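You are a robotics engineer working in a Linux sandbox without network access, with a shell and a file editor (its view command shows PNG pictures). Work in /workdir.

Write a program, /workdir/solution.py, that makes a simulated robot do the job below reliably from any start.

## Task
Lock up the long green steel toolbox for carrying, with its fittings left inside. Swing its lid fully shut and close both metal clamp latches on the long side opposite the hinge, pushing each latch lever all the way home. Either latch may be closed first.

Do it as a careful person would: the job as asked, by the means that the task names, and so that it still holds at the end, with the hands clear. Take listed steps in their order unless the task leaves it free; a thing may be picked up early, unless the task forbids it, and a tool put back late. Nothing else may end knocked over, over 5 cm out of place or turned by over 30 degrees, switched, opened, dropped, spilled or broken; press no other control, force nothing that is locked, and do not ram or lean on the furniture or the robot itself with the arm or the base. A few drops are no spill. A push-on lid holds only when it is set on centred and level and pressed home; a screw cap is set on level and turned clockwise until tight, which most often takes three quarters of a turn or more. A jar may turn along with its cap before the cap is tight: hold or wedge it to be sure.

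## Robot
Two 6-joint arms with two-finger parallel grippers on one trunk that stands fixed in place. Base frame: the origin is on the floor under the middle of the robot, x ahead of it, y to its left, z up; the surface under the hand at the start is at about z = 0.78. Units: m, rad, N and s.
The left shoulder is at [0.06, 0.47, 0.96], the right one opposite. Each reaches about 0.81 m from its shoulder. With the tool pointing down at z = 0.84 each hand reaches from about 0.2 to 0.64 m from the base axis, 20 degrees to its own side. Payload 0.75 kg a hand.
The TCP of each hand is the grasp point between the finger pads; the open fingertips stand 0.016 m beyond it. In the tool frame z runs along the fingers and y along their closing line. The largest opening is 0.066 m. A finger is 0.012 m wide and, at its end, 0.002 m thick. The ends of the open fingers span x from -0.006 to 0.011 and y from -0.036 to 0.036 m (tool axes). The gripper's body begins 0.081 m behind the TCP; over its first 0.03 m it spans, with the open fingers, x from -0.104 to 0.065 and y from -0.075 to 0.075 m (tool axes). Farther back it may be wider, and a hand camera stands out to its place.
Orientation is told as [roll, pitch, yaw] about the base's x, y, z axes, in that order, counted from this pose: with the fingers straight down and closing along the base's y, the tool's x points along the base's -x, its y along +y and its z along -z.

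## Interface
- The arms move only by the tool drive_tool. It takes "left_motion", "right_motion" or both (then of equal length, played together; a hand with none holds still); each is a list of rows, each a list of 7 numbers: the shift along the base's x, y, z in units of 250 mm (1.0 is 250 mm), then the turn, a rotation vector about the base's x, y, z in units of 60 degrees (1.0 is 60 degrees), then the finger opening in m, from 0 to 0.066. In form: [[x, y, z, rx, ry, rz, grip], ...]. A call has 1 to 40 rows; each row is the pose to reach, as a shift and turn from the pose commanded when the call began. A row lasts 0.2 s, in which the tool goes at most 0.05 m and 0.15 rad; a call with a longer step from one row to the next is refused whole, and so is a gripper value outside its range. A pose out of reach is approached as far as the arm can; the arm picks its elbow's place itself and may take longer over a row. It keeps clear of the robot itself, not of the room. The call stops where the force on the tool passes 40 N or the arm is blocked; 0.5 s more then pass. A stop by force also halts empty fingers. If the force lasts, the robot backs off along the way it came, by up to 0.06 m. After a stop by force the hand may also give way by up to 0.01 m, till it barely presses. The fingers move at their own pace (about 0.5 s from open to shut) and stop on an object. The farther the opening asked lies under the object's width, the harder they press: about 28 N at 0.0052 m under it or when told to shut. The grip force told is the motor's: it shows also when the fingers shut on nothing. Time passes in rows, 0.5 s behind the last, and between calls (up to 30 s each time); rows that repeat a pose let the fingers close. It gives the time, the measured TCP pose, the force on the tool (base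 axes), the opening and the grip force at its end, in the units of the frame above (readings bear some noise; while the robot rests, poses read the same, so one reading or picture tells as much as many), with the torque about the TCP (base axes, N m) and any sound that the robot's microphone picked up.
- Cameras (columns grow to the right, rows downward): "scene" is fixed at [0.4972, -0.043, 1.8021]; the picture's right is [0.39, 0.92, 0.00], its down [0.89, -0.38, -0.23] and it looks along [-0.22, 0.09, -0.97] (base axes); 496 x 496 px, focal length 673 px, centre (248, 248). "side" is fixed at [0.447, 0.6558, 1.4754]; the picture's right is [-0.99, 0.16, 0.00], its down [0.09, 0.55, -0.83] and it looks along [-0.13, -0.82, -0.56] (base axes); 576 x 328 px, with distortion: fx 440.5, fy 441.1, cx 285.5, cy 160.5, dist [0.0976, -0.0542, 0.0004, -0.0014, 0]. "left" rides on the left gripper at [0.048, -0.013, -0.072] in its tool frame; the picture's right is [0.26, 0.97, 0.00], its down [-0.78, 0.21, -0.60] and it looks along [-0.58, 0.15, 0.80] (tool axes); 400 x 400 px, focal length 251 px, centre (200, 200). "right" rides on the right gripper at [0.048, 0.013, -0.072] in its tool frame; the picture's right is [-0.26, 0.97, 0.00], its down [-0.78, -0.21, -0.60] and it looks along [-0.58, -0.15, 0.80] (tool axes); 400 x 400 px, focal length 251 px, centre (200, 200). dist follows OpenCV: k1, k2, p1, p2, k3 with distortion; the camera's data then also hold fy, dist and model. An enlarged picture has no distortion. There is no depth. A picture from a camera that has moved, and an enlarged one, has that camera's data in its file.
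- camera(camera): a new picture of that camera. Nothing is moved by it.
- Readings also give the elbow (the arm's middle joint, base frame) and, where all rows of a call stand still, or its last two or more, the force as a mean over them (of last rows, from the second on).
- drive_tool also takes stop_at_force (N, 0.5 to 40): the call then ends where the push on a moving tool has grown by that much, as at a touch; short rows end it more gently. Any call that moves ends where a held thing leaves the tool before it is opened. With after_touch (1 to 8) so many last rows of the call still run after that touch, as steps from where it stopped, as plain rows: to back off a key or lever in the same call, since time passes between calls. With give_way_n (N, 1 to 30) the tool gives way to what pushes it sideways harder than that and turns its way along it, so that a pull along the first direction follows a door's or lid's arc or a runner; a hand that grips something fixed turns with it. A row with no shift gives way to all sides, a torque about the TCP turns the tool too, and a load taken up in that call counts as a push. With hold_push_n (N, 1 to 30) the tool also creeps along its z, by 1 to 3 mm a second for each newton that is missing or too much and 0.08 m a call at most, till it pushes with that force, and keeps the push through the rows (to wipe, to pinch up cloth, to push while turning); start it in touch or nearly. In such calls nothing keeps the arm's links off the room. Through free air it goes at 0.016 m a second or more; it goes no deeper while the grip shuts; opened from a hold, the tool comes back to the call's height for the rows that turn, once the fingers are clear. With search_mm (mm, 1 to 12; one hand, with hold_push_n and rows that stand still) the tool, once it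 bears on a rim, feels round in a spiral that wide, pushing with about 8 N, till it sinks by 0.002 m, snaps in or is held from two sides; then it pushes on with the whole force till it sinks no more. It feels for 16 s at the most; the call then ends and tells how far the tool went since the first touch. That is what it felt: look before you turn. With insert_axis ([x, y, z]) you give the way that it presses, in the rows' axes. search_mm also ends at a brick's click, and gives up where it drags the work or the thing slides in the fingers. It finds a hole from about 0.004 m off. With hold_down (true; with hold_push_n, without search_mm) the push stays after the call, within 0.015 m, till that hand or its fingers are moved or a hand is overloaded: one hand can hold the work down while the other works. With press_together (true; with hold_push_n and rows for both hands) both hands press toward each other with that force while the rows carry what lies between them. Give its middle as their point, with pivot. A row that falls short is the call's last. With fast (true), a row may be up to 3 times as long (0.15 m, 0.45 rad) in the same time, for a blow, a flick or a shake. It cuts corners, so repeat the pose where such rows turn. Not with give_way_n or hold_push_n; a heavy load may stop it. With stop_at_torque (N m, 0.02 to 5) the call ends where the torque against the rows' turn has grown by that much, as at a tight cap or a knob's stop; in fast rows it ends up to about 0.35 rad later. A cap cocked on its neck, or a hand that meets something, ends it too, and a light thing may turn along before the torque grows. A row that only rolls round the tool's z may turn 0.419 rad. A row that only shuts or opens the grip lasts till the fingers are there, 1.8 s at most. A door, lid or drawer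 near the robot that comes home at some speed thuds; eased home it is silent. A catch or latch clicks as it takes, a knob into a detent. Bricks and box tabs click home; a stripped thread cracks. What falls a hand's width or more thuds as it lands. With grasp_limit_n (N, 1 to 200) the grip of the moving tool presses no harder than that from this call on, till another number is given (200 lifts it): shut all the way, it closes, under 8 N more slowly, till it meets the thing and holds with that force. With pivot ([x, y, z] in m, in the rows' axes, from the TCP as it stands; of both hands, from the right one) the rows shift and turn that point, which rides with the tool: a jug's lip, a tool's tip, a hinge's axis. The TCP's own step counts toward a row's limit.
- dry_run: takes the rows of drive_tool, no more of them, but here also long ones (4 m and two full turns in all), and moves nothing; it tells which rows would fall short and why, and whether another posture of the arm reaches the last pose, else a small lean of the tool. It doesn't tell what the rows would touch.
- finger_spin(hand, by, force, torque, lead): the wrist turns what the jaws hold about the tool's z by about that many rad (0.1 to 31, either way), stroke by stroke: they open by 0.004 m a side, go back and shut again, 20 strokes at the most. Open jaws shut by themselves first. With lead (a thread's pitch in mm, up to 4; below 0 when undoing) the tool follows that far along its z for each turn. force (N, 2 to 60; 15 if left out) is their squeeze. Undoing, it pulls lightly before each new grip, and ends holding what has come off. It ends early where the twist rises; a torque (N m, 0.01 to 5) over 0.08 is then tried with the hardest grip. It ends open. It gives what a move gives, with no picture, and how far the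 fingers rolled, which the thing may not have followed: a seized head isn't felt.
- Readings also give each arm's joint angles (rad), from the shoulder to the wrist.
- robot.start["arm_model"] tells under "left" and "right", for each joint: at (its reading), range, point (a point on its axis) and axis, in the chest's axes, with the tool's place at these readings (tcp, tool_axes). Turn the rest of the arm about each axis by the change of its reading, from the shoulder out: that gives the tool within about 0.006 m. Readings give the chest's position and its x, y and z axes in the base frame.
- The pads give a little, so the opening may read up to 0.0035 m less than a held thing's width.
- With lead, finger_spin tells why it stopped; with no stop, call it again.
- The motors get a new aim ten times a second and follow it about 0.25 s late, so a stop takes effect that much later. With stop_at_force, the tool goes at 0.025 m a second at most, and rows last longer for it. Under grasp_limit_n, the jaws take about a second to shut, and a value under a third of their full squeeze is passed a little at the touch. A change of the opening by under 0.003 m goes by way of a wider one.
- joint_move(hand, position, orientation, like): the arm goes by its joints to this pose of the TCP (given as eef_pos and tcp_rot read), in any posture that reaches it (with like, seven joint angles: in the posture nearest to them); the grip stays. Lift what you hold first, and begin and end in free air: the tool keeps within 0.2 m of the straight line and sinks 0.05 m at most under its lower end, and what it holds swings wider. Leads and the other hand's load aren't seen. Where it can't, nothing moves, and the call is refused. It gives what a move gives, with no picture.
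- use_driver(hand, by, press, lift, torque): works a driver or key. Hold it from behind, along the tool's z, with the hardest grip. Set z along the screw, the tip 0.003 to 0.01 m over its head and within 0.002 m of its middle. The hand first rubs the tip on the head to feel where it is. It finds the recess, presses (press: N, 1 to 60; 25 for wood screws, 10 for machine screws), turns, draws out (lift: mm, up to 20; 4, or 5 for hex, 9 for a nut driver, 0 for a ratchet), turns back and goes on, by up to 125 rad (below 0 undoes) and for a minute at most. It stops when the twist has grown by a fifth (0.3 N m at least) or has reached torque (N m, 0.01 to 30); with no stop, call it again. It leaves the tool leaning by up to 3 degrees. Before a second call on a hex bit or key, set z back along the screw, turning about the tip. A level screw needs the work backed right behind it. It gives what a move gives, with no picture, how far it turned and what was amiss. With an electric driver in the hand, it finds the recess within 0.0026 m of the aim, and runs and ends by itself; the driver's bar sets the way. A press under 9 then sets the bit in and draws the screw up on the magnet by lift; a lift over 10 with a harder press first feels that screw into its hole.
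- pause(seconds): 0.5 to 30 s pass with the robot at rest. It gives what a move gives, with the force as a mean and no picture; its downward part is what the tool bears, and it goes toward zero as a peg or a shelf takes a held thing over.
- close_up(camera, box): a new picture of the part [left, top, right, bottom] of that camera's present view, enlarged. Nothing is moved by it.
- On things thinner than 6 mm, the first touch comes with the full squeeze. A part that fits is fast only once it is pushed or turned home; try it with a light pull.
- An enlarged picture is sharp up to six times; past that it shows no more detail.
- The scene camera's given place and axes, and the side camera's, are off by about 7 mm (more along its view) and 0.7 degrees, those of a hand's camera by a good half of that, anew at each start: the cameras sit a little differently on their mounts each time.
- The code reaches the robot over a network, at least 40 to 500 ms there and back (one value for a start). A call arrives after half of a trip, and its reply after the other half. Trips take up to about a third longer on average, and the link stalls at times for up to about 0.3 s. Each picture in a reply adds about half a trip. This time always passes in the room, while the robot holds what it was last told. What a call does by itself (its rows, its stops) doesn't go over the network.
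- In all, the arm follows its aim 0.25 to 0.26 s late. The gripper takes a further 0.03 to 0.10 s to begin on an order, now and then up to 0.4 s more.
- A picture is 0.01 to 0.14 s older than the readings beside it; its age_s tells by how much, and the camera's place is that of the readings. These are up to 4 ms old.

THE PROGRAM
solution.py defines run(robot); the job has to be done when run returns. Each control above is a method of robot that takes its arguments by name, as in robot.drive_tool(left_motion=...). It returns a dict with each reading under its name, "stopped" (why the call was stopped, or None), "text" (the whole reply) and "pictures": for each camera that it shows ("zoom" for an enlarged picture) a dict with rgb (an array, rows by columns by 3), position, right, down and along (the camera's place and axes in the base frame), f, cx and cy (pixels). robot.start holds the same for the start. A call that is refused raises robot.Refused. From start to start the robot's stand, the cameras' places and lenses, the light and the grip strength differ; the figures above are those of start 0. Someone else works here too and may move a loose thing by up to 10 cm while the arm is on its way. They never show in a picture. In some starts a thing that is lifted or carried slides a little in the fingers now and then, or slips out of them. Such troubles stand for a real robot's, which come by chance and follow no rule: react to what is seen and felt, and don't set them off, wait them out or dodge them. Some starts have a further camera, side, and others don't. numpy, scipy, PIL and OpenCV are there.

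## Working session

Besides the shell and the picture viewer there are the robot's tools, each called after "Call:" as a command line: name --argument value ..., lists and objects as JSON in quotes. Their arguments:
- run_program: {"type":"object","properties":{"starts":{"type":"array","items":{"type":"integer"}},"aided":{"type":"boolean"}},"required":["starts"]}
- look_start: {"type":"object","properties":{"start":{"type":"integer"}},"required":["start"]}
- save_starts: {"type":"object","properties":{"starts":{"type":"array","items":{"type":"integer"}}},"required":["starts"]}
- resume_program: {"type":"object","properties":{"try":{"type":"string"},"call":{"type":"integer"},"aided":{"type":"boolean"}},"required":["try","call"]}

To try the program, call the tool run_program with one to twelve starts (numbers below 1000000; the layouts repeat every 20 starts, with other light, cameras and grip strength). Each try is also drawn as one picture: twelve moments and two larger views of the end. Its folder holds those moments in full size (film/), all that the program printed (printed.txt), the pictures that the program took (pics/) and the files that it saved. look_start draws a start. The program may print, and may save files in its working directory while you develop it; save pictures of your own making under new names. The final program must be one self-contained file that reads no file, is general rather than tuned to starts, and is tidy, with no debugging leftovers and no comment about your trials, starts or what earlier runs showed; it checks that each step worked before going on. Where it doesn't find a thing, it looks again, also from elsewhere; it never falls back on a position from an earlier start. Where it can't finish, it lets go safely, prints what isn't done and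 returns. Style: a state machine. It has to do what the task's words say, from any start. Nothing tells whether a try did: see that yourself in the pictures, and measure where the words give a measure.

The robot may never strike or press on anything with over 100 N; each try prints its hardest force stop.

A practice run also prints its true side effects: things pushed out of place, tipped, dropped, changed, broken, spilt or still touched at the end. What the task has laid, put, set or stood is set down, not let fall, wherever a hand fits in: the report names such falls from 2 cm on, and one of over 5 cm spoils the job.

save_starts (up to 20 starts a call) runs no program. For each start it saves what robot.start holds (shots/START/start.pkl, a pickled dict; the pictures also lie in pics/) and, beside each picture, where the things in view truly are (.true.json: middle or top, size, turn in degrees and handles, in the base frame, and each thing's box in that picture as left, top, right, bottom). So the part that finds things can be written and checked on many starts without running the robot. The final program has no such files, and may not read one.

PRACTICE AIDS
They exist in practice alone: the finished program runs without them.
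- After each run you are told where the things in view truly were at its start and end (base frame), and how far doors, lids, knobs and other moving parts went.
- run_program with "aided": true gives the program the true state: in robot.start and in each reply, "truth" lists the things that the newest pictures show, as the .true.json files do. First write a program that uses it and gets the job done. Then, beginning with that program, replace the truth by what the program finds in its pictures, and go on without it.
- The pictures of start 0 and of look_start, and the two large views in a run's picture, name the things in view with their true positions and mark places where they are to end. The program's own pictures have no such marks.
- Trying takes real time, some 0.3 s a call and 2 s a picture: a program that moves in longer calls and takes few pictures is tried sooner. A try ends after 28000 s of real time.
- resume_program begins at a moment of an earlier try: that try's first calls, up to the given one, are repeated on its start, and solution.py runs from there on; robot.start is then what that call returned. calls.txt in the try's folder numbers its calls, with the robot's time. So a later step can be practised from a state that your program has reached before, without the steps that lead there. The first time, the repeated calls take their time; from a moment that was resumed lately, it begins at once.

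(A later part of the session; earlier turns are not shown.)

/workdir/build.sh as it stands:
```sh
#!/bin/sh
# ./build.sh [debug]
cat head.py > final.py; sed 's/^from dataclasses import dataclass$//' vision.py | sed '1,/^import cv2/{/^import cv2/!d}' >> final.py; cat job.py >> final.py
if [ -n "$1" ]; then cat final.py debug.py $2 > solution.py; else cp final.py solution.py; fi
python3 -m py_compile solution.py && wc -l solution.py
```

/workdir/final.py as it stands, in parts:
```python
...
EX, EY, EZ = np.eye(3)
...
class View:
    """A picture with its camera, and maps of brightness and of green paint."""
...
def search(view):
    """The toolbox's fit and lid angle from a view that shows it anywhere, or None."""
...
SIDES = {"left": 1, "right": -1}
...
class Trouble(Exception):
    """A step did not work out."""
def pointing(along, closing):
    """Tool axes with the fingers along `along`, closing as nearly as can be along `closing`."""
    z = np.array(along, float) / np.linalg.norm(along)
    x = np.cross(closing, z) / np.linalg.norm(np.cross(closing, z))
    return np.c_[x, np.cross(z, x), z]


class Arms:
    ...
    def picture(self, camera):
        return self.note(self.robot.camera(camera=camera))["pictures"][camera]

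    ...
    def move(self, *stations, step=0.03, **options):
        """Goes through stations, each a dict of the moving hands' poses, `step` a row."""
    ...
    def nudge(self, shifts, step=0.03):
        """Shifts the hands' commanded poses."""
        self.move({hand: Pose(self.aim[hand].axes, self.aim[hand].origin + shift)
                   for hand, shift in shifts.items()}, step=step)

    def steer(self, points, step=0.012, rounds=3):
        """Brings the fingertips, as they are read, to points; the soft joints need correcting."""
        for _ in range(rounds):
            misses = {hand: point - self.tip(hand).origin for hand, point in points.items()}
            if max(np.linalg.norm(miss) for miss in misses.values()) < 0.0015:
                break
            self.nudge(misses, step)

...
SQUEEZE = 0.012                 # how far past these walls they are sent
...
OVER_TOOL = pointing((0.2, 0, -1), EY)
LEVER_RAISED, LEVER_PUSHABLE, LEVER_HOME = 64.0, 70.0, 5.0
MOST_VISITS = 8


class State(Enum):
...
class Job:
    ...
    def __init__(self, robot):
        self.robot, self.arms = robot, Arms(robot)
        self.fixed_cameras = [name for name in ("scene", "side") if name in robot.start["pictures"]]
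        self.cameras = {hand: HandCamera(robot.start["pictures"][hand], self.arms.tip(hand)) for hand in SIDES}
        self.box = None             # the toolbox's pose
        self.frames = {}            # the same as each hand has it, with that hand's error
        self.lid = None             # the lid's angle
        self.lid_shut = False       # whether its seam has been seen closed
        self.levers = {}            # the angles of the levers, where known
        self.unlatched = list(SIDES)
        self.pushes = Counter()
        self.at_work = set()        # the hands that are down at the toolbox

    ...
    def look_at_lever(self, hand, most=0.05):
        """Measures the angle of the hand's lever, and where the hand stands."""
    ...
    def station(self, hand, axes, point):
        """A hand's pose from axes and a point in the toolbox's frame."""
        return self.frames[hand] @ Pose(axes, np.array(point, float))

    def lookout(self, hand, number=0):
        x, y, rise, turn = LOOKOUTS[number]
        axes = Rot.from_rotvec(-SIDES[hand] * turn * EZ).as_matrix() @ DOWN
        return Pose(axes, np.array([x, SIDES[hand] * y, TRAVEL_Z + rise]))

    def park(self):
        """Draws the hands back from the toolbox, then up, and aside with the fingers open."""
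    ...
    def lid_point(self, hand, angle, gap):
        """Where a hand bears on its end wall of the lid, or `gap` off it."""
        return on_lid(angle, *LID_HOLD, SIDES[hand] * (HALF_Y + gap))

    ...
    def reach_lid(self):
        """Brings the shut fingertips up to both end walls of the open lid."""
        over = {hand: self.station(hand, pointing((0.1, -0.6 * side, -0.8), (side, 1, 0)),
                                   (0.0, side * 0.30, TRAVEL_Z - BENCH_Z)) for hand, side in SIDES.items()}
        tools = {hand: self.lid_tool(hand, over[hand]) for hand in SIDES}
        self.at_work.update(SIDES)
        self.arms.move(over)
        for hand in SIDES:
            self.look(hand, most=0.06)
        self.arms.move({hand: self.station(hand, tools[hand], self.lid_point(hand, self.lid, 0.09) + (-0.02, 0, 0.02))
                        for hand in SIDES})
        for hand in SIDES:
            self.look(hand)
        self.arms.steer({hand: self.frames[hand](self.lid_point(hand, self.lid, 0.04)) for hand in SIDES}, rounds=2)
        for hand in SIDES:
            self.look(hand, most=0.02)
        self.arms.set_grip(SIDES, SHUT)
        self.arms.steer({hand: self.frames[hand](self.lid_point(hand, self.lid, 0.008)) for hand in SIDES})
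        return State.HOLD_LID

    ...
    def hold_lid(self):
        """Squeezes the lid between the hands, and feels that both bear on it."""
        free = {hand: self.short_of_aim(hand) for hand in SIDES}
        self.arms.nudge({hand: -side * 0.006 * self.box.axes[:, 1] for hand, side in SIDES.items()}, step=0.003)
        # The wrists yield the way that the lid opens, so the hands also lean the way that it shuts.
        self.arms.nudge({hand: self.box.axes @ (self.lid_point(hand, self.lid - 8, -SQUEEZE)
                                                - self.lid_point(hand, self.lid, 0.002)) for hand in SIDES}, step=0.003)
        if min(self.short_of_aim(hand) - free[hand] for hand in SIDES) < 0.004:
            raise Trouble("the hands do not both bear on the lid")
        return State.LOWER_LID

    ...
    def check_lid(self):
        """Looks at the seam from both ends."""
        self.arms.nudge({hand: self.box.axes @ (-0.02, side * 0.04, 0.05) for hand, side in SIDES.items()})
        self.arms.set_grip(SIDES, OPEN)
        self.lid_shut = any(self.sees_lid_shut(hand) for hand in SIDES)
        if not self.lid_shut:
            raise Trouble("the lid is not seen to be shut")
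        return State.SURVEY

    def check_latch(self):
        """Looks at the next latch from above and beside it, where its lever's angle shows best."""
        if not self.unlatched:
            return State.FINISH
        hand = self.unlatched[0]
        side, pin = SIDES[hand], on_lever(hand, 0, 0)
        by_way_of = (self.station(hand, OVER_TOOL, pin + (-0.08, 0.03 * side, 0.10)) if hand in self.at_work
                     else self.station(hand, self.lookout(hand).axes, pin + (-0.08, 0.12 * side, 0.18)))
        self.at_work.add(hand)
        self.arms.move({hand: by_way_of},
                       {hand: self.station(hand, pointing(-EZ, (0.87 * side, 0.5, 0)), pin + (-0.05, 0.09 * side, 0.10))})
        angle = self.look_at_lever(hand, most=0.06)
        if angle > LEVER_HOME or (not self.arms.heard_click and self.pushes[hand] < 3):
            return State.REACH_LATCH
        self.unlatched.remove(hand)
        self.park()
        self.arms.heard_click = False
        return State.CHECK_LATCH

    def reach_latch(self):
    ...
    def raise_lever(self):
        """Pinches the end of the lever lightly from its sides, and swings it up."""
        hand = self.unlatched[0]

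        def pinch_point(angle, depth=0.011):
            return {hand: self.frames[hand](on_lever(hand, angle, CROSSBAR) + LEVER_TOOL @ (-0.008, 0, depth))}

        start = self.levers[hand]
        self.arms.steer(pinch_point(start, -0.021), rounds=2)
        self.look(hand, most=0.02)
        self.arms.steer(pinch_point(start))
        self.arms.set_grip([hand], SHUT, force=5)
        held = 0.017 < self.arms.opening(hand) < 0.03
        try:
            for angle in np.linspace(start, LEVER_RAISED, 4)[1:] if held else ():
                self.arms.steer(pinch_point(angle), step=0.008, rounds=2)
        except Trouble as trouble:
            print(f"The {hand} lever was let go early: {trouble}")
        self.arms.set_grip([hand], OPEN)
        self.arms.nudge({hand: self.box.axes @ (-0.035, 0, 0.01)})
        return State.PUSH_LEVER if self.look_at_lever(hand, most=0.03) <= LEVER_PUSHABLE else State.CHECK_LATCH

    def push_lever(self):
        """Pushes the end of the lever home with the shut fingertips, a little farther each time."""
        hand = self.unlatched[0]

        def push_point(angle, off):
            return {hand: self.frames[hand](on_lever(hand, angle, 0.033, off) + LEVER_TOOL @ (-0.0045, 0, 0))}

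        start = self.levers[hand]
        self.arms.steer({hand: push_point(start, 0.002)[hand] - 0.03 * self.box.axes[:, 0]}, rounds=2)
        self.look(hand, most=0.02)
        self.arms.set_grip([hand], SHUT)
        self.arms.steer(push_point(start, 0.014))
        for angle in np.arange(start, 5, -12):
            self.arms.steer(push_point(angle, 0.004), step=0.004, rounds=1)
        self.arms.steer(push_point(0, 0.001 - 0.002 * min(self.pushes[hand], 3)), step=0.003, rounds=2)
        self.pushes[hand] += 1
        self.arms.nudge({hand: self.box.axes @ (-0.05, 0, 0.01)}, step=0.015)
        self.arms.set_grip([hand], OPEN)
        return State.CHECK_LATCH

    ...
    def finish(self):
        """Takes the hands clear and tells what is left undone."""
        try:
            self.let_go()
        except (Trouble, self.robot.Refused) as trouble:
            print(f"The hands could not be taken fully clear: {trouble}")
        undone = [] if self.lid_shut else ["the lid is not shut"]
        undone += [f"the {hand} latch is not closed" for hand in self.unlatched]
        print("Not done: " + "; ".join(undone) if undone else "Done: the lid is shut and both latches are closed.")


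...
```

```bash
cd /workdir && cp job.py job_v2.py && python3 - <<'EOF'
s=open('job.py').read()
def rep(a,b):
    global s
    assert s.count(a)==1,a
    s=s.replace(a,b)
rep("""LEVER_RAISED, LEVER_PUSHABLE, LEVER_HOME = 64.0, 70.0, 5.0
MOST_VISITS = 8
""","""LEVER_RAISED, LEVER_PUSHABLE, LEVER_HOME = 64.0, 70.0, 10.0
MOST_TRIES = 5                  # at one latch
MOST_VISITS = 10                # to one state, with no latch dealt with in between
""")
rep("""        self.unlatched = list(SIDES)
        self.pushes = Counter()
""","""        self.waiting = list(SIDES)  # the latches still to be dealt with, each by the hand on its side
        self.latched = set()        # those heard and seen to be closed
        self.tries = Counter()
""")
rep("""            raise Trouble("the lid is not seen to be shut")
""","""            raise Trouble("the lid is not seen to be shut")
        self.arms.heard_click = False
""")
rep("""        angle = self.look_at_lever(hand, most=0.06)
        if angle > LEVER_HOME or (not self.arms.heard_click and self.pushes[hand] < 3):
            return State.REACH_LATCH
        self.unlatched.remove(hand)
        self.park()
        self.arms.heard_click = False
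        return State.CHECK_LATCH
""","""        if self.look_at_lever(hand, most=0.06) <= LEVER_HOME and self.arms.heard_click:
            self.latched.add(hand)
        elif self.tries[hand] < MOST_TRIES:
            self.tries[hand] += 1
            return State.REACH_LATCH
        self.waiting.remove(hand)
        self.arms.heard_click = False
        self.park()
        return State.CHECK_LATCH
""")
rep("""        self.arms.steer(push_point(0, 0.001 - 0.002 * min(self.pushes[hand], 3)), step=0.003, rounds=2)
        self.pushes[hand] += 1
""","""        self.arms.steer(push_point(0, 0.003 - 0.002 * min(self.tries[hand], 3)), step=0.003, rounds=2)
""")
rep("""        undone += [f"the {hand} latch is not closed" for hand in self.unlatched]
""","""        undone += [f"the {hand} latch was not heard and seen to close" for hand in SIDES if hand not in self.latched]
""")
rep("""        by_way_of = (self.station(hand, OVER_TOOL, pin + (-0.08, 0.03 * side, 0.10)) if hand in self.at_work
                     else self.station(hand, self.lookout(hand).axes, pin + (-0.08, 0.12 * side, 0.18)))
        self.at_work.add(hand)
        self.arms.move({hand: by_way_of},
                       {hand: self.station(hand, pointing(-EZ, (0.87 * side, 0.5, 0)), pin + (-0.05, 0.09 * side, 0.10))})
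""","""        if hand in self.at_work:
            by_way_of = self.station(hand, OVER_TOOL, pin + (-0.08, 0.03 * side, 0.10))
        else:
            by_way_of = self.station(hand, self.lookout(hand).axes, pin + (-0.08, 0.12 * side, 0.18))
        aslant = self.station(hand, pointing(-EZ, (0.87 * side, 0.5, 0)), pin + (-0.05, 0.09 * side, 0.10))
        self.at_work.add(hand)
        self.arms.move({hand: by_way_of}, {hand: aslant})
""")
rep("""        self.arms.nudge({hand: self.box.axes @ (self.lid_point(hand, self.lid - 8, -SQUEEZE)
                                                - self.lid_point(hand, self.lid, 0.002)) for hand in SIDES}, step=0.003)
""","""        shifts = {hand: self.lid_point(hand, self.lid - 8, -SQUEEZE) - self.lid_point(hand, self.lid, 0.002)
                  for hand in SIDES}
        self.arms.nudge({hand: self.box.axes @ shift for hand, shift in shifts.items()}, step=0.003)
""")
rep("""        self.arms.move({hand: self.station(hand, tools[hand], self.lid_point(hand, self.lid, 0.09) + (-0.02, 0, 0.02))
                        for hand in SIDES})
""","""        beside = {hand: self.lid_point(hand, self.lid, 0.09) + (-0.02, 0, 0.02) for hand in SIDES}
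        self.arms.move({hand: self.station(hand, tools[hand], beside[hand]) for hand in SIDES})
""")
rep('''"""Pinches the end of the lever lightly from its sides, and swings it up."""''','''"""Pinches the end of the lever lightly from its sides, and swings it up till it can be pushed."""''')
rep('''a little farther each time."""''','''a little farther at each try."""''')
s=s.replace("self.unlatched","self.waiting")
open('job.py','w').write(s)
EOF
./build.sh && cmp solution.py final.py && awk 'length>118{print FILENAME": "FNR": "length}' solution.py; sed -n 1,30p solution.py; python3 -m pyflakes solution.py 2>&1 | head; python3 - <<'EOF'
import ast,re,collections
src=open('/workdir/solution.py').read();t=ast.parse(src)
names=[n.name for n in ast.walk(t) if isinstance(n,(ast.FunctionDef,ast.ClassDef))]+[x.id for n in t.body if isinstance(n,ast.Assign) for tg in n.targets for x in ast.walk(tg) if isinstance(x,ast.Name)]+[n.attr for n in ast.walk(t) if isinstance(n,ast.Attribute) and isinstance(n.ctx,ast.Store)]
print('used once:',[n for n in set(names) if len(re.findall(r'\b'+n+r'\b',src))<2])
print([l for l in src.splitlines() if re.search(r'open\(|truth|pickle|imwrite|\.rgb\b',l)])
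EOF
```

```text
820 solution.py
"""Shuts the lid of the long green toolbox and closes both of its latches.

The toolbox is found by fitting a model of its edges to the pictures. A hand truly lies a
little off its readings, so before each touch its own camera measures where the fingertips
stand on the toolbox. Both hands take the lid between them and ease it down; then each
hand swings up the latch lever on its side and pushes it home.
"""
from collections import Counter
from dataclasses import dataclass
from enum import Enum, auto

import cv2
import numpy as np
from scipy.spatial.transform import Rotation as Rot

EX, EY, EZ = np.eye(3)

# ---------------------------------------------------------------------------
# The toolbox. Its frame: origin in the middle of its foot, x from the latches
# to the hinge, y along it, z up. Angles are in degrees, 0 is shut.
# ---------------------------------------------------------------------------
BENCH_Z = 0.78
HALF_X, HALF_Y, RIM_Z = 0.071, 0.187, 0.112
HINGE = np.array([0.072, 0.0, RIM_Z])
LID_PROFILE = [(0.001, 0.001), (0.143, 0.001), (0.143, 0.026),
               (0.110, 0.058), (0.034, 0.058), (0.001, 0.026)]
LID_OPEN = 115.0
LATCH_Y = {"left": 0.085, "right": -0.075}
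LEVER_OPEN = 110.0
CROSSBAR = 0.0355               # from a lever's pin to the bar at its end
python3.13: No module named pyflakes
used once: ['__call__', 'survey', 'recover', 'check_latch', '__matmul__', 'reach_latch', 'push_lever', 'reach_lid', 'check_lid', 'raise_lever', 'hold_lid', 'lower_lid']
['        self.rgb = rgb']
```

```bash
cd /workdir && sed -i '/^        self.rgb = rgb$/d' vision.py && cat >> debug.py <<'EOF'
_vinit = View.__init__
def vinit(self, picture, hidden=()):
    _vinit(self, picture, hidden); self.rgb = picture["rgb"]
View.__init__ = vinit
EOF
./build.sh && cmp solution.py final.py && md5sum solution.py
```

```text
819 solution.py
462a0d924c41455982d0dbaabfda2118  solution.py
```

Call:
run_program --starts '[30,31,32,33,34,35,36,37,38,39,40,41]'

```text
start 30: the program ran to its end; ended at 313 s after 116 calls; force stops 0; side effects: none; picture: runs/016_start30/film.png
truly, at the start (base frame, m): green toolbox lid middle [0.586, -0.05, 0.942], turned to 115.0 degrees (shut 0.0, open 115.0); front green toolbox latch middle [0.356, -0.125, 0.87], turned to 110.0 degrees (shut 0.0, open 110.0); rear green toolbox latch middle [0.356, 0.035, 0.87], turned to 110.0 degrees (shut 0.0, open 110.0); thread tape spool middle [0.431, 0.025, 0.791], turned -1.0 degrees; hip-roof toolbox middle [0.45, -0.05, 0.836], turned 0.0 degrees; toilet flapper middle [0.45, 0.09, 0.799], turned -1.0 degrees; compression nut middle [0.429, -0.14, 0.792], turned 19.0 degrees; compression nut middle [0.47, -0.09, 0.792], turned 39.0 degrees; compression nut middle [0.47, -0.19, 0.792], turned -1.0 degrees; thread tape spool middle [0.468, -0.03, 0.791], turned -1.0 degrees
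truly, at the end (base frame, m): green toolbox lid middle [0.453, -0.052, 0.929], turned to -0.0 degrees (shut 0.0, open 115.0); front green toolbox latch middle [0.378, -0.129, 0.894], turned to 0.0 degrees (shut 0.0, open 110.0); rear green toolbox latch middle [0.375, 0.031, 0.894], turned to 0.0 degrees (shut 0.0, open 110.0); green toolbox handle middle [0.483, -0.053, 0.956], turned to 180.0 degrees (shut 0.0, open 180.0); compression nut middle [0.434, -0.143, 0.792], turned 20.0 degrees; compression nut middle [0.475, -0.192, 0.792], turned 0.0 degrees; toilet flapper middle [0.45, 0.088, 0.799], turned 1.0 degrees; hip-roof toolbox middle [0.453, -0.052, 0.836], turned 1.0 degrees; compression nut middle [0.474, -0.092, 0.792], turned 41.0 degrees
truly, parts that move: green toolbox lid turns from 0 (shut) to 115 (open) degrees: 115 at the start, -0 to 115 on the way, -0 at the end; front green toolbox latch turns from 0 (shut) to 110 (open) degrees: 110 at the start, -0 to 110 on the way, 0 at the end; rear green toolbox latch turns from 0 (shut) to 110 (open) degrees: 110 at the start, -0 to 110 on the way, 0 at the end; inner red case latch turns from 0 (shut) to 110 (open) degrees: 0 at the start, 0 to 0 on the way, 0 at the end; bit case latch turns from 0 (shut) to 100 (open) degrees: -0 at the start, -0 to -0 on the way, -0 at the end; bit case lid turns from 0 (shut) to 100 (open) degrees: -0 at the start, -0 to -0 on the way, -0 at the end; red case lid turns from 0 (shut) to 100 (open) degrees: -0 at the start, -0 to -0 on the way, -0 at the end; carton bottom flap turns from -100 (shut) to 30 (open) degrees: 0.1 at the start, 0.1 to 0.1 on the way, 0.1 at the end
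Done: the lid is shut and both latches are closed.

start 31: the program ran to its end; ended at 316 s after 115 calls; force stops 0; side effects: none; picture: runs/016_start31/film.png
truly, at the start (base frame, m): green toolbox lid middle [0.586, 0.0, 0.942], turned to 115.0 degrees (shut 0.0, open 115.0); front green toolbox latch middle [0.356, -0.075, 0.87], turned to 110.0 degrees (shut 0.0, open 110.0); rear green toolbox latch middle [0.356, 0.085, 0.87], turned to 110.0 degrees (shut 0.0, open 110.0); toilet flapper middle [0.45, 0.14, 0.799], turned -1.0 degrees; thread tape spool middle [0.431, 0.075, 0.791], turned -1.0 degrees; hip-roof toolbox middle [0.45, 0.0, 0.836], turned 0.0 degrees; thread tape spool middle [0.468, 0.02, 0.791], turned -1.0 degrees; compression nut middle [0.429, -0.09, 0.792], turned 19.0 degrees; compression nut middle [0.47, -0.14, 0.792], turned -1.0 degrees; compression nut middle [0.47, -0.04, 0.792], turned 39.0 degrees
truly, at the end (base frame, m): green toolbox lid middle [0.448, 0.0, 0.929], turned to -0.0 degrees (shut 0.0, open 115.0); front green toolbox latch middle [0.373, -0.076, 0.894], turned to 0.0 degrees (shut 0.0, open 110.0); rear green toolbox latch middle [0.37, 0.084, 0.894], turned to 0.0 degrees (shut 0.0, open 110.0); green toolbox handle middle [0.478, -0.001, 0.956], turned to 180.0 degrees (shut 0.0, open 180.0); toilet flapper middle [0.446, 0.14, 0.799], turned 0.0 degrees; compression nut middle [0.429, -0.091, 0.792], turned 20.0 degrees; thread tape spool middle [0.429, 0.074, 0.791], turned 0.0 degrees
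truly, parts that move: green toolbox lid turns from 0 (shut) to 115 (open) degrees: 115 at the start, -0 to 115 on the way, -0 at the end; front green toolbox latch turns from 0 (shut) to 110 (open) degrees: 110 at the start, -0 to 110 on the way, 0 at the end; rear green toolbox latch turns from 0 (shut) to 110 (open) degrees: 110 at the start, -0 to 110 on the way, 0 at the end; inner red case latch turns from 0 (shut) to 110 (open) degrees: 0 at the start, 0 to 0 on the way, 0 at the end; bit case lid turns from 0 (shut) to 100 (open) degrees: -0 at the start, -0 to -0 on the way, -0 at the end; red case lid turns from 0 (shut) to 100 (open) degrees: -0 at the start, -0 to -0 on the way, -0 at the end; outer red case latch turns from 0 (shut) to 110 (open) degrees: 0 at the start, 0 to 0 on the way, 0 at the end; carton end flap turns from -70 (shut) to 40 (open) degrees: -0.1 at the start, -0.1 to -0.1 on the way, -0.1 at the end
Done: the lid is shut and both latches are closed.

start 32: the program ran to its end; ended at 307 s after 116 calls; force stops 0; side effects: none; picture: runs/016_start32/film.png
truly, at the start (base frame, m): green toolbox lid middle [0.586, -0.05, 0.942], turned to 115.0 degrees (shut 0.0, open 115.0); front green toolbox latch middle [0.356, -0.125, 0.87], turned to 110.0 degrees (shut 0.0, open 110.0); rear green toolbox latch middle [0.356, 0.035, 0.87], turned to 110.0 degrees (shut 0.0, open 110.0); toilet flapper middle [0.45, 0.09, 0.799], turned -1.0 degrees; hip-roof toolbox middle [0.45, -0.05, 0.836], turned 0.0 degrees; thread tape spool middle [0.431, 0.025, 0.791], turned -1.0 degrees; compression nut middle [0.429, -0.14, 0.792], turned 19.0 degrees; compression nut middle [0.47, -0.09, 0.792], turned 39.0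 degrees; compression nut middle [0.469, -0.19, 0.792], turned -1.0 degrees; thread tape spool middle [0.468, -0.03, 0.791], turned -1.0 degrees
truly, at the end (base frame, m): green toolbox lid middle [0.448, -0.044, 0.929], turned to -0.0 degrees (shut 0.0, open 115.0); front green toolbox latch middle [0.371, -0.119, 0.894], turned to 0.0 degrees (shut 0.0, open 110.0); rear green toolbox latch middle [0.371, 0.041, 0.894], turned to 0.0 degrees (shut 0.0, open 110.0); green toolbox handle middle [0.477, -0.045, 0.956], turned to 180.0 degrees (shut 0.0, open 180.0); compression nut middle [0.428, -0.134, 0.792], turned 19.0 degrees; toilet flapper middle [0.448, 0.096, 0.799], turned -1.0 degrees; hip-roof toolbox middle [0.448, -0.044, 0.836], turned 0.0 degrees; compression nut middle [0.468, -0.084, 0.792], turned 39.0 degrees
truly, parts that move: green toolbox lid turns from 0 (shut) to 115 (open) degrees: 115 at the start, -0 to 115 on the way, -0 at the end; front green toolbox latch turns from 0 (shut) to 110 (open) degrees: 110 at the start, -0 to 110 on the way, 0 at the end; rear green toolbox latch turns from 0 (shut) to 110 (open) degrees: 110 at the start, -0 to 110 on the way, 0 at the end; inner red case latch turns from 0 (shut) to 110 (open) degrees: 0 at the start, 0 to 0 on the way, 0 at the end; bit case lid turns from 0 (shut) to 100 (open) degrees: -0 at the start, -0 to -0 on the way, -0 at the end; red case lid turns from 0 (shut) to 100 (open) degrees: -0 at the start, -0 to -0 on the way, -0 at the end; carton end flap turns from -70 (shut) to 40 (open) degrees: -0.1 at the start, -0.1 to -0.1 on the way, -0.1 at the end; carton bottom flap turns from -100 (shut) to 30 (open) degrees: 0.1 at the start, 0.1 to 0.1 on the way, 0.1 at the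 end
The left lever was let go early: stopped in row 2 (left hand): the held thing left the tool; the commanded pose is now the measured one
Done: the lid is shut and both latches are closed.

start 33: the program ran to its end; ended at 296 s after 119 calls; force stops 0; side effects: none; picture: runs/016_start33/film.png
truly, at the start (base frame, m): green toolbox lid middle [0.586, 0.0, 0.942], turned to 115.0 degrees (shut 0.0, open 115.0); front green toolbox latch middle [0.356, -0.075, 0.87], turned to 110.0 degrees (shut 0.0, open 110.0); rear green toolbox latch middle [0.356, 0.085, 0.87], turned to 110.0 degrees (shut 0.0, open 110.0); compression nut middle [0.429, -0.09, 0.792], turned 19.0 degrees; hip-roof toolbox middle [0.45, 0.0, 0.836], turned 0.0 degrees; thread tape spool middle [0.431, 0.075, 0.791], turned -1.0 degrees; toilet flapper middle [0.45, 0.14, 0.799], turned -1.0 degrees; compression nut middle [0.47, -0.14, 0.792], turned -1.0 degrees; compression nut middle [0.47, -0.04, 0.792], turned 39.0 degrees; thread tape spool middle [0.468, 0.02, 0.791], turned -1.0 degrees
truly, at the end (base frame, m): green toolbox lid middle [0.446, -0.002, 0.929], turned to -0.0 degrees (shut 0.0, open 115.0); front green toolbox latch middle [0.371, -0.079, 0.894], turned to 0.0 degrees (shut 0.0, open 110.0); rear green toolbox latch middle [0.368, 0.081, 0.894], turned to 0.0 degrees (shut 0.0, open 110.0); green toolbox handle middle [0.476, -0.003, 0.956], turned to 180.0 degrees (shut 0.0, open 180.0); toilet flapper middle [0.443, 0.138, 0.799], turned 1.0 degrees; compression nut middle [0.469, -0.142, 0.792], turned 1.0 degrees; compression nut middle [0.428, -0.093, 0.792], turned 21.0 degrees; thread tape spool middle [0.426,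 0.072, 0.791], turned 1.0 degrees
truly, parts that move: green toolbox lid turns from 0 (shut) to 115 (open) degrees: 115 at the start, -0 to 115 on the way, -0 at the end; front green toolbox latch turns from 0 (shut) to 110 (open) degrees: 110 at the start, -0 to 110 on the way, 0 at the end; rear green toolbox latch turns from 0 (shut) to 110 (open) degrees: 110 at the start, -0 to 110 on the way, 0 at the end; inner red case latch turns from 0 (shut) to 110 (open) degrees: 0 at the start, 0 to 0 on the way, 0 at the end; bit case lid turns from 0 (shut) to 100 (open) degrees: -0 at the start, -0 to -0 on the way, -0 at the end; red case lid turns from 0 (shut) to 100 (open) degrees: -0 at the start, -0 to -0 on the way, -0 at the end; carton end flap turns from -70 (shut) to 40 (open) degrees: -0.1 at the start, -0.1 to -0.1 on the way, -0.1 at the end; carton bottom flap turns from -100 (shut) to 30 (open) degrees: 0.1 at the start, 0.1 to 0.1 on the way, 0.1 at the end
Done: the lid is shut and both latches are closed.

start 34: the program ran to its end; ended at 287 s after 118 calls; force stops 0; side effects: none; picture: runs/016_start34/film.png
truly, at the start (base frame, m): green toolbox lid middle [0.586, -0.05, 0.942], turned to 115.0 degrees (shut 0.0, open 115.0); front green toolbox latch middle [0.356, -0.125, 0.87], turned to 110.0 degrees (shut 0.0, open 110.0); rear green toolbox latch middle [0.356, 0.035, 0.87], turned to 110.0 degrees (shut 0.0, open 110.0); compression nut middle [0.429, -0.14, 0.792], turned 19.0 degrees; thread tape spool middle [0.431, 0.025, 0.791], turned -1.0 degrees; hip-roof toolbox middle [0.45, -0.05, 0.836], turned 0.0 degrees; toilet flapper middle [0.45, 0.09, 0.799], turned -1.0 degrees; compression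 nut middle [0.47, -0.19, 0.792], turned -1.0 degrees; compression nut middle [0.47, -0.09, 0.792], turned 39.0 degrees; thread tape spool middle [0.468, -0.03, 0.791], turned -1.0 degrees
truly, at the end (base frame, m): green toolbox lid middle [0.446, -0.049, 0.929], turned to -0.0 degrees (shut 0.0, open 115.0); front green toolbox latch middle [0.369, -0.123, 0.894], turned to 0.0 degrees (shut 0.0, open 110.0); rear green toolbox latch middle [0.37, 0.037, 0.894], turned to 0.0 degrees (shut 0.0, open 110.0); green toolbox handle middle [0.476, -0.05, 0.956], turned to 180.0 degrees (shut 0.0, open 180.0); compression nut middle [0.465, -0.189, 0.792], turned -1.0 degrees; compression nut middle [0.426, -0.139, 0.792], turned 19.0 degrees; hip-roof toolbox middle [0.446, -0.049, 0.836], turned 0.0 degrees; compression nut middle [0.466, -0.089, 0.792], turned 39.0 degrees; toilet flapper middle [0.447, 0.091, 0.799], turned -1.0 degrees
truly, parts that move: green toolbox lid turns from 0 (shut) to 115 (open) degrees: 115 at the start, -0 to 115 on the way, -0 at the end; front green toolbox latch turns from 0 (shut) to 110 (open) degrees: 110 at the start, -0 to 110 on the way, 0 at the end; rear green toolbox latch turns from 0 (shut) to 110 (open) degrees: 110 at the start, -0 to 110 on the way, 0 at the end; inner red case latch turns from 0 (shut) to 110 (open) degrees: 0 at the start, 0 to 0 on the way, 0 at the end; bit case latch turns from 0 (shut) to 100 (open) degrees: -0 at the start, -0 to -0 on the way, -0 at the end; bit case lid turns from 0 (shut) to 100 (open) degrees: -0 at the start, -0 to -0 on the way, -0 at the end; red case lid turns from 0 (shut) to 100 (open) degrees: -0 at the start, -0 to -0 on the way, -0 at the end; carton end flap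 turns from -70 (shut) to 40 (open) degrees: -0.1 at the start, -0.1 to -0.1 on the way, -0.1 at the end
Done: the lid is shut and both latches are closed.

start 35: the program ran to its end; ended at 277 s after 115 calls; force stops 0; side effects: none; picture: runs/016_start35/film.png
truly, at the start (base frame, m): green toolbox lid middle [0.586, 0.0, 0.942], turned to 115.0 degrees (shut 0.0, open 115.0); front green toolbox latch middle [0.356, -0.075, 0.87], turned to 110.0 degrees (shut 0.0, open 110.0); rear green toolbox latch middle [0.356, 0.085, 0.87], turned to 110.0 degrees (shut 0.0, open 110.0); compression nut middle [0.429, -0.09, 0.792], turned 19.0 degrees; thread tape spool middle [0.431, 0.075, 0.791], turned -1.0 degrees; hip-roof toolbox middle [0.45, 0.0, 0.836], turned 0.0 degrees; toilet flapper middle [0.45, 0.14, 0.799], turned -1.0 degrees; compression nut middle [0.47, -0.14, 0.792], turned -1.0 degrees; compression nut middle [0.47, -0.04, 0.792], turned 39.0 degrees; thread tape spool middle [0.468, 0.02, 0.791], turned -1.0 degrees
truly, at the end (base frame, m): green toolbox lid middle [0.453, 0.002, 0.929], turned to -0.0 degrees (shut 0.0, open 115.0); front green toolbox latch middle [0.377, -0.073, 0.894], turned to 0.0 degrees (shut 0.0, open 110.0); rear green toolbox latch middle [0.376, 0.087, 0.894], turned to 0.0 degrees (shut 0.0, open 110.0); green toolbox handle middle [0.483, 0.002, 0.956], turned to 180.0 degrees (shut 0.0, open 180.0); toilet flapper middle [0.452, 0.142, 0.799], turned 0.0 degrees; compression nut middle [0.433, -0.088, 0.792], turned 20.0 degrees; thread tape spool middle [0.435, 0.077, 0.791], turned 0.0 degrees
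truly, parts that move: green toolbox lid turns from 0 (shut) to 115 (open) degrees: 115 at the start, -0 to 115 on the way, -0 at the end; front green toolbox latch turns from 0 (shut) to 110 (open) degrees: 110 at the start, -0 to 110 on the way, 0 at the end; rear green toolbox latch turns from 0 (shut) to 110 (open) degrees: 110 at the start, -0 to 110 on the way, 0 at the end; inner red case latch turns from 0 (shut) to 110 (open) degrees: 0 at the start, 0 to 0 on the way, 0 at the end; bit case lid turns from 0 (shut) to 100 (open) degrees: -0 at the start, -0 to -0 on the way, -0 at the end; red case lid turns from 0 (shut) to 100 (open) degrees: -0 at the start, -0 to -0 on the way, -0 at the end; carton end flap turns from -70 (shut) to 40 (open) degrees: -0.1 at the start, -0.1 to -0.1 on the way, -0.1 at the end; carton bottom flap turns from -100 (shut) to 30 (open) degrees: 0.1 at the start, 0.1 to 0.1 on the way, 0.1 at the end
Done: the lid is shut and both latches are closed.

start 36: the program ran to its end; ended at 302 s after 117 calls; force stops 0; side effects: none; picture: runs/016_start36/film.png
truly, at the start (base frame, m): green toolbox lid middle [0.586, -0.05, 0.942], turned to 115.0 degrees (shut 0.0, open 115.0); front green toolbox latch middle [0.356, -0.125, 0.87], turned to 110.0 degrees (shut 0.0, open 110.0); rear green toolbox latch middle [0.356, 0.035, 0.87], turned to 110.0 degrees (shut 0.0, open 110.0); compression nut middle [0.429, -0.14, 0.792], turned 19.0 degrees; hip-roof toolbox middle [0.45, -0.05, 0.836], turned 0.0 degrees; compression nut middle [0.47, -0.19, 0.792], turned -1.0 degrees; thread tape spool middle [0.431, 0.025, 0.791], turned -1.0 degrees; toilet flapper middle [0.45, 0.09, 0.799], turned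 -1.0 degrees; compression nut middle [0.47, -0.09, 0.792], turned 39.0 degrees; thread tape spool middle [0.468, -0.03, 0.791], turned -1.0 degrees
truly, at the end (base frame, m): green toolbox lid middle [0.445, -0.049, 0.929], turned to -0.0 degrees (shut 0.0, open 115.0); front green toolbox latch middle [0.369, -0.124, 0.894], turned to 0.0 degrees (shut 0.0, open 110.0); rear green toolbox latch middle [0.368, 0.036, 0.894], turned to 0.0 degrees (shut 0.0, open 110.0); green toolbox handle middle [0.475, -0.049, 0.956], turned to 180.0 degrees (shut 0.0, open 180.0); compression nut middle [0.425, -0.139, 0.792], turned 20.0 degrees; toilet flapper middle [0.444, 0.092, 0.799], turned 0.0 degrees; hip-roof toolbox middle [0.445, -0.049, 0.836], turned 0.0 degrees; compression nut middle [0.465, -0.089, 0.792], turned 40.0 degrees
truly, parts that move: green toolbox lid turns from 0 (shut) to 115 (open) degrees: 115 at the start, -0 to 115 on the way, -0 at the end; front green toolbox latch turns from 0 (shut) to 110 (open) degrees: 110 at the start, -0 to 110 on the way, 0 at the end; rear green toolbox latch turns from 0 (shut) to 110 (open) degrees: 110 at the start, -0 to 110 on the way, 0 at the end; inner red case latch turns from 0 (shut) to 110 (open) degrees: 0 at the start, 0 to 0 on the way, 0 at the end; bit case lid turns from 0 (shut) to 100 (open) degrees: -0 at the start, -0 to -0 on the way, -0 at the end; red case lid turns from 0 (shut) to 100 (open) degrees: -0 at the start, -0 to -0 on the way, -0 at the end; carton end flap turns from -70 (shut) to 40 (open) degrees: -0.1 at the start, -0.1 to -0.1 on the way, -0.1 at the end; outer red case latch turns from 0 (shut) to 110 (open) degrees: 0 at the start, 0 to 0 on the way, 0 at the end
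Done: the lid is shut and both latches are closed.

start 37: the program ran to its end; ended at 270 s after 115 calls; force stops 0; side effects: none; picture: runs/016_start37/film.png
truly, at the start (base frame, m): green toolbox lid middle [0.586, 0.0, 0.942], turned to 115.0 degrees (shut 0.0, open 115.0); front green toolbox latch middle [0.356, -0.075, 0.87], turned to 110.0 degrees (shut 0.0, open 110.0); rear green toolbox latch middle [0.356, 0.085, 0.87], turned to 110.0 degrees (shut 0.0, open 110.0); toilet flapper middle [0.45, 0.14, 0.799], turned -1.0 degrees; compression nut middle [0.429, -0.09, 0.792], turned 19.0 degrees; hip-roof toolbox middle [0.45, 0.0, 0.836], turned 0.0 degrees; thread tape spool middle [0.431, 0.075, 0.791], turned -1.0 degrees; compression nut middle [0.47, -0.14, 0.792], turned -1.0 degrees; compression nut middle [0.47, -0.04, 0.792], turned 39.0 degrees; thread tape spool middle [0.468, 0.02, 0.791], turned -1.0 degrees
truly, at the end (base frame, m): green toolbox lid middle [0.451, -0.002, 0.929], turned to -0.0 degrees (shut 0.0, open 115.0); front green toolbox latch middle [0.376, -0.078, 0.894], turned to 0.0 degrees (shut 0.0, open 110.0); rear green toolbox latch middle [0.374, 0.082, 0.894], turned to 0.0 degrees (shut 0.0, open 110.0); green toolbox handle middle [0.481, -0.002, 0.956], turned to 180.0 degrees (shut 0.0, open 180.0); toilet flapper middle [0.45, 0.138, 0.799], turned 0.0 degrees; compression nut middle [0.473, -0.142, 0.792], turned 0.0 degrees; compression nut middle [0.433, -0.092, 0.792], turned 20.0 degrees; thread tape spool middle [0.433, 0.073, 0.791], turned 0.0 degrees
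truly, parts that move: green toolbox lid turns from 0 (shut) to 115 (open) degrees: 115 at the start, -0 to 115 on the way, -0 at the end; front green toolbox latch turns from 0 (shut) to 110 (open) degrees: 110 at the start, -0 to 110 on the way, 0 at the end; rear green toolbox latch turns from 0 (shut) to 110 (open) degrees: 110 at the start, -0 to 110 on the way, 0 at the end; inner red case latch turns from 0 (shut) to 110 (open) degrees: 0 at the start, 0 to 0 on the way, 0 at the end; bit case latch turns from 0 (shut) to 100 (open) degrees: -0 at the start, -0 to -0 on the way, -0 at the end; bit case lid turns from 0 (shut) to 100 (open) degrees: -0 at the start, -0 to -0 on the way, -0 at the end; red case lid turns from 0 (shut) to 100 (open) degrees: -0 at the start, -0 to -0 on the way, -0 at the end; carton end flap turns from -70 (shut) to 40 (open) degrees: -0.1 at the start, -0.1 to -0.1 on the way, -0.1 at the end
Done: the lid is shut and both latches are closed.

start 38: the program ran to its end; ended at 325 s after 139 calls; force stops 1, the hardest at 40 N; side effects: none; picture: runs/016_start38/film.png
truly, at the start (base frame, m): green toolbox lid middle [0.586, 0.0, 0.942], turned to 115.0 degrees (shut 0.0, open 115.0); front green toolbox latch middle [0.356, -0.075, 0.87], turned to 110.0 degrees (shut 0.0, open 110.0); rear green toolbox latch middle [0.356, 0.085, 0.87], turned to 110.0 degrees (shut 0.0, open 110.0); hip-roof toolbox middle [0.45, 0.0, 0.836], turned 0.0 degrees; thread tape spool middle [0.431, 0.075, 0.791], turned -1.0 degrees; toilet flapper middle [0.45, 0.14, 0.799], turned -1.0 degrees; compression nut middle [0.429, -0.09, 0.792], turned 19.0 degrees; thread tape spool middle [0.468, 0.02, 0.791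], turned -1.0 degrees; compression nut middle [0.47, -0.14, 0.792], turned -1.0 degrees; compression nut middle [0.47, -0.04, 0.792], turned 39.0 degrees
truly, at the end (base frame, m): green toolbox lid middle [0.449, 0.001, 0.929], turned to -0.0 degrees (shut 0.0, open 115.0); front green toolbox latch middle [0.371, -0.073, 0.894], turned to 0.0 degrees (shut 0.0, open 110.0); rear green toolbox latch middle [0.374, 0.087, 0.894], turned to 0.0 degrees (shut 0.0, open 110.0); green toolbox handle middle [0.479, -0.001, 0.956], turned to 180.0 degrees (shut 0.0, open 180.0); toilet flapper middle [0.451, 0.141, 0.799], turned -2.0 degrees; compression nut middle [0.427, -0.089, 0.792], turned 18.0 degrees; thread tape spool middle [0.432, 0.076, 0.791], turned -2.0 degrees
truly, parts that move: green toolbox lid turns from 0 (shut) to 115 (open) degrees: 115 at the start, -0 to 115 on the way, -0 at the end; front green toolbox latch turns from 0 (shut) to 110 (open) degrees: 110 at the start, -0 to 110 on the way, 0 at the end; rear green toolbox latch turns from 0 (shut) to 110 (open) degrees: 110 at the start, -0 to 110 on the way, 0 at the end; inner red case latch turns from 0 (shut) to 110 (open) degrees: 0 at the start, 0 to 0 on the way, 0 at the end; bit case lid turns from 0 (shut) to 100 (open) degrees: -0 at the start, -0 to -0 on the way, -0 at the end; red case lid turns from 0 (shut) to 100 (open) degrees: -0 at the start, -0 to -0 on the way, -0 at the end; outer red case latch turns from 0 (shut) to 110 (open) degrees: 0 at the start, 0 to 0 on the way, 0 at the end; carton end flap turns from -70 (shut) to 40 (open) degrees: -0.1 at the start, -0.1 to -0.1 on the way, -0.1 at the end
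LOWER_LID: stopped in row 26 (right hand): the force on the tool passed its limit at 40 N (the readings are from after the stop); the commanded pose is now the measured one
The left lever was let go early: stopped in row 2 (left hand): the held thing left the tool; the commanded pose is now the measured one
Done: the lid is shut and both latches are closed.

start 39: the program ran to its end; ended at 298 s after 117 calls; force stops 0; side effects: none; picture: runs/016_start39/film.png
truly, at the start (base frame, m): green toolbox lid middle [0.586, 0.0, 0.942], turned to 115.0 degrees (shut 0.0, open 115.0); front green toolbox latch middle [0.356, -0.075, 0.87], turned to 110.0 degrees (shut 0.0, open 110.0); rear green toolbox latch middle [0.356, 0.085, 0.87], turned to 110.0 degrees (shut 0.0, open 110.0); compression nut middle [0.429, -0.09, 0.792], turned 19.0 degrees; hip-roof toolbox middle [0.45, 0.0, 0.836], turned 0.0 degrees; thread tape spool middle [0.431, 0.075, 0.791], turned -1.0 degrees; toilet flapper middle [0.45, 0.14, 0.799], turned -1.0 degrees; compression nut middle [0.47, -0.14, 0.792], turned -1.0 degrees; compression nut middle [0.47, -0.04, 0.792], turned 39.0 degrees; thread tape spool middle [0.468, 0.02, 0.791], turned -1.0 degrees
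truly, at the end (base frame, m): green toolbox lid middle [0.447, -0.001, 0.929], turned to -0.0 degrees (shut 0.0, open 115.0); front green toolbox latch middle [0.37, -0.075, 0.894], turned to 0.0 degrees (shut 0.0, open 110.0); rear green toolbox latch middle [0.371, 0.085, 0.894], turned to 0.0 degrees (shut 0.0, open 110.0); green toolbox handle middle [0.477, -0.002, 0.956], turned to 180.0 degrees (shut 0.0, open 180.0); compression nut middle [0.466, -0.141, 0.792], turned -1.0 degrees; compression nut middle [0.426, -0.091, 0.792], turned 19.0 degrees; thread tape spool middle [0.43, 0.075, 0.791], turned -1.0 degrees
truly, parts that move: green toolbox lid turns from 0 (shut) to 115 (open) degrees: 115 at the start, -0 to 115 on the way, -0 at the end; front green toolbox latch turns from 0 (shut) to 110 (open) degrees: 110 at the start, 0 to 110 on the way, 0 at the end; rear green toolbox latch turns from 0 (shut) to 110 (open) degrees: 110 at the start, -0 to 110 on the way, 0 at the end; inner red case latch turns from 0 (shut) to 110 (open) degrees: 0 at the start, 0 to 0 on the way, 0 at the end; bit case latch turns from 0 (shut) to 100 (open) degrees: -0 at the start, -0 to -0 on the way, -0 at the end; bit case lid turns from 0 (shut) to 100 (open) degrees: -0 at the start, -0 to -0 on the way, -0 at the end; red case lid turns from 0 (shut) to 100 (open) degrees: -0 at the start, -0 to -0 on the way, -0 at the end; carton bottom flap turns from -100 (shut) to 30 (open) degrees: 0.1 at the start, 0.1 to 0.1 on the way, 0.1 at the end
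The right lever was let go early: stopped in row 1 (right hand): the held thing left the tool; the commanded pose is now the measured one
Done: the lid is shut and both latches are closed.

start 40: the program ran to its end; ended at 302 s after 115 calls; force stops 0; side effects: none; picture: runs/016_start40/film.png
truly, at the start (base frame, m): green toolbox lid middle [0.586, 0.05, 0.942], turned to 115.0 degrees (shut 0.0, open 115.0); front green toolbox latch middle [0.356, -0.025, 0.87], turned to 110.0 degrees (shut 0.0, open 110.0); rear green toolbox latch middle [0.356, 0.135, 0.87], turned to 110.0 degrees (shut 0.0, open 110.0); compression nut middle [0.429, -0.04, 0.792], turned 19.0 degrees; hip-roof toolbox middle [0.45, 0.05, 0.836], turned 0.0 degrees; toilet flapper middle [0.45, 0.19, 0.799], turned -1.0 degrees; thread tape spool middle [0.431, 0.125, 0.791], turned -1.0 degrees; compression nut middle [0.47, -0.09, 0.792], turned -1.0 degrees; compression nut middle [0.47, 0.01, 0.792], turned 39.0 degrees; thread tape spool middle [0.468, 0.07, 0.791], turned -1.0 degrees
truly, at the end (base frame, m): green toolbox lid middle [0.45, 0.048, 0.929], turned to -0.0 degrees (shut 0.0, open 115.0); front green toolbox latch middle [0.373, -0.027, 0.894], turned to 0.0 degrees (shut 0.0, open 110.0); rear green toolbox latch middle [0.373, 0.133, 0.894], turned to 0.0 degrees (shut 0.0, open 110.0); green toolbox handle middle [0.479, 0.047, 0.956], turned to 180.0 degrees (shut 0.0, open 180.0); toilet flapper middle [0.45, 0.188, 0.799], turned -1.0 degrees; thread tape spool middle [0.432, 0.123, 0.791], turned -1.0 degrees; compression nut middle [0.469, -0.092, 0.792], turned -1.0 degrees; hip-roof toolbox middle [0.45, 0.048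, 0.836], turned 0.0 degrees; compression nut middle [0.429, -0.042, 0.792], turned 19.0 degrees; bit case latch middle [0.592, -0.411, 0.825], turned to -0.0 degrees (shut 0.0, open 100.0)
truly, parts that move: green toolbox lid turns from 0 (shut) to 115 (open) degrees: 115 at the start, -0 to 115 on the way, -0 at the end; front green toolbox latch turns from 0 (shut) to 110 (open) degrees: 110 at the start, -0 to 110 on the way, 0 at the end; rear green toolbox latch turns from 0 (shut) to 110 (open) degrees: 110 at the start, -0 to 110 on the way, 0 at the end; bit case latch turns from 0 (shut) to 100 (open) degrees: -0 at the start, -0 to -0 on the way, -0 at the end; inner red case latch turns from 0 (shut) to 110 (open) degrees: 0 at the start, 0 to 0 on the way, 0 at the end; bit case lid turns from 0 (shut) to 100 (open) degrees: -0 at the start, -0 to -0 on the way, -0 at the end; red case lid turns from 0 (shut) to 100 (open) degrees: -0 at the start, -0 to -0 on the way, -0 at the end; carton bottom flap turns from -100 (shut) to 30 (open) degrees: 0.1 at the start, 0.1 to 0.1 on the way, 0.1 at the end
The right lever was let go early: stopped in row 1 (right hand): the held thing left the tool; the commanded pose is now the measured one
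Done: the lid is shut and both latches are closed.

start 41: the program ran to its end; ended at 288 s after 115 calls; force stops 0; side effects: none; picture: runs/016_start41/film.png
truly, at the start (base frame, m): green toolbox lid middle [0.586, -0.05, 0.942], turned to 115.0 degrees (shut 0.0, open 115.0); front green toolbox latch middle [0.356, -0.125, 0.87], turned to 110.0 degrees (shut 0.0, open 110.0); rear green toolbox latch middle [0.356, 0.035, 0.87], turned to 110.0 degrees (shut 0.0, open 110.0); compression nut middle [0.429, -0.14, 0.792], turned 19.0 degrees; hip-roof toolbox middle [0.45, -0.05, 0.836], turned 0.0 degrees; compression nut middle [0.469, -0.19, 0.792], turned -1.0 degrees; toilet flapper middle [0.45, 0.09, 0.799], turned -1.0 degrees; thread tape spool middle [0.431, 0.025, 0.791], turned -1.0 degrees; compression nut middle [0.47, -0.09, 0.792], turned 39.0 degrees; thread tape spool middle [0.468, -0.03, 0.791], turned -1.0 degrees
truly, at the end (base frame, m): green toolbox lid middle [0.448, -0.049, 0.929], turned to -0.0 degrees (shut 0.0, open 115.0); front green toolbox latch middle [0.372, -0.124, 0.894], turned to 0.0 degrees (shut 0.0, open 110.0); rear green toolbox latch middle [0.371, 0.036, 0.894], turned to 0.0 degrees (shut 0.0, open 110.0); green toolbox handle middle [0.478, -0.05, 0.956], turned to 180.0 degrees (shut 0.0, open 180.0); compression nut middle [0.468, -0.189, 0.792], turned -1.0 degrees; compression nut middle [0.428, -0.139, 0.792], turned 19.0 degrees; hip-roof toolbox middle [0.448, -0.049, 0.836], turned 0.0 degrees; toilet flapper middle [0.448, 0.092, 0.799], turned 0.0 degrees; compression nut middle [0.468, -0.089, 0.792], turned 39.0 degrees
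truly, parts that move: green toolbox lid turns from 0 (shut) to 115 (open) degrees: 115 at the start, -0 to 115 on the way, -0 at the end; front green toolbox latch turns from 0 (shut) to 110 (open) degrees: 110 at the start, -0 to 110 on the way, 0 at the end; rear green toolbox latch turns from 0 (shut) to 110 (open) degrees: 110 at the start, -0 to 110 on the way, 0 at the end; inner red case latch turns from 0 (shut) to 110 (open) degrees: 0 at the start, 0 to 0 on the way, 0 at the end; bit case latch turns from 0 (shut) to 100 (open) degrees: -0 at the start, -0 to -0 on the way, -0 at the end; bit case lid turns from 0 (shut) to 100 (open) degrees: -0 at the start, -0 to -0 on the way, -0 at the end; red case lid turns from 0 (shut) to 100 (open) degrees: -0 at the start, -0 to -0 on the way, -0 at the end; carton bottom flap turns from -100 (shut) to 30 (open) degrees: 0.1 at the start, 0.1 to 0.1 on the way, 0.1 at the end
Done: the lid is shut and both latches are closed.
```

```bash
cd /workdir && cp final.py final_v3.py && cp job.py job_v3.py && sed -n 18,45p runs/016_start38/calls.txt | cut -c1-200; ./build.sh debug
```

```text
18 41.5 s drive_tool
19 42.5 s drive_tool
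20 44.5 s drive_tool
21 45.9 s drive_tool
22 47.3 s drive_tool
23 48.4 s drive_tool
24 49.8 s drive_tool
25 51.2 s drive_tool
26 52.6 s drive_tool
27 54.0 s drive_tool
28 55.2 s drive_tool
29 59.2 s drive_tool
30 62.9 s drive_tool
31 67.3 s drive_tool
32 73.6 s drive_tool
33 75.8 s drive_tool
34 78.4 s drive_tool
35 79.2 s drive_tool
36 79.2 s camera
37 90.9 s dry_run
38 91.0 s dry_run
39 92.9 s drive_tool
40 93.0 s camera
41 94.9 s camera
42 99.1 s drive_tool
43 99.1 s camera
44 101.7 s camera
45 106.0 s drive_tool
892 solution.py
```

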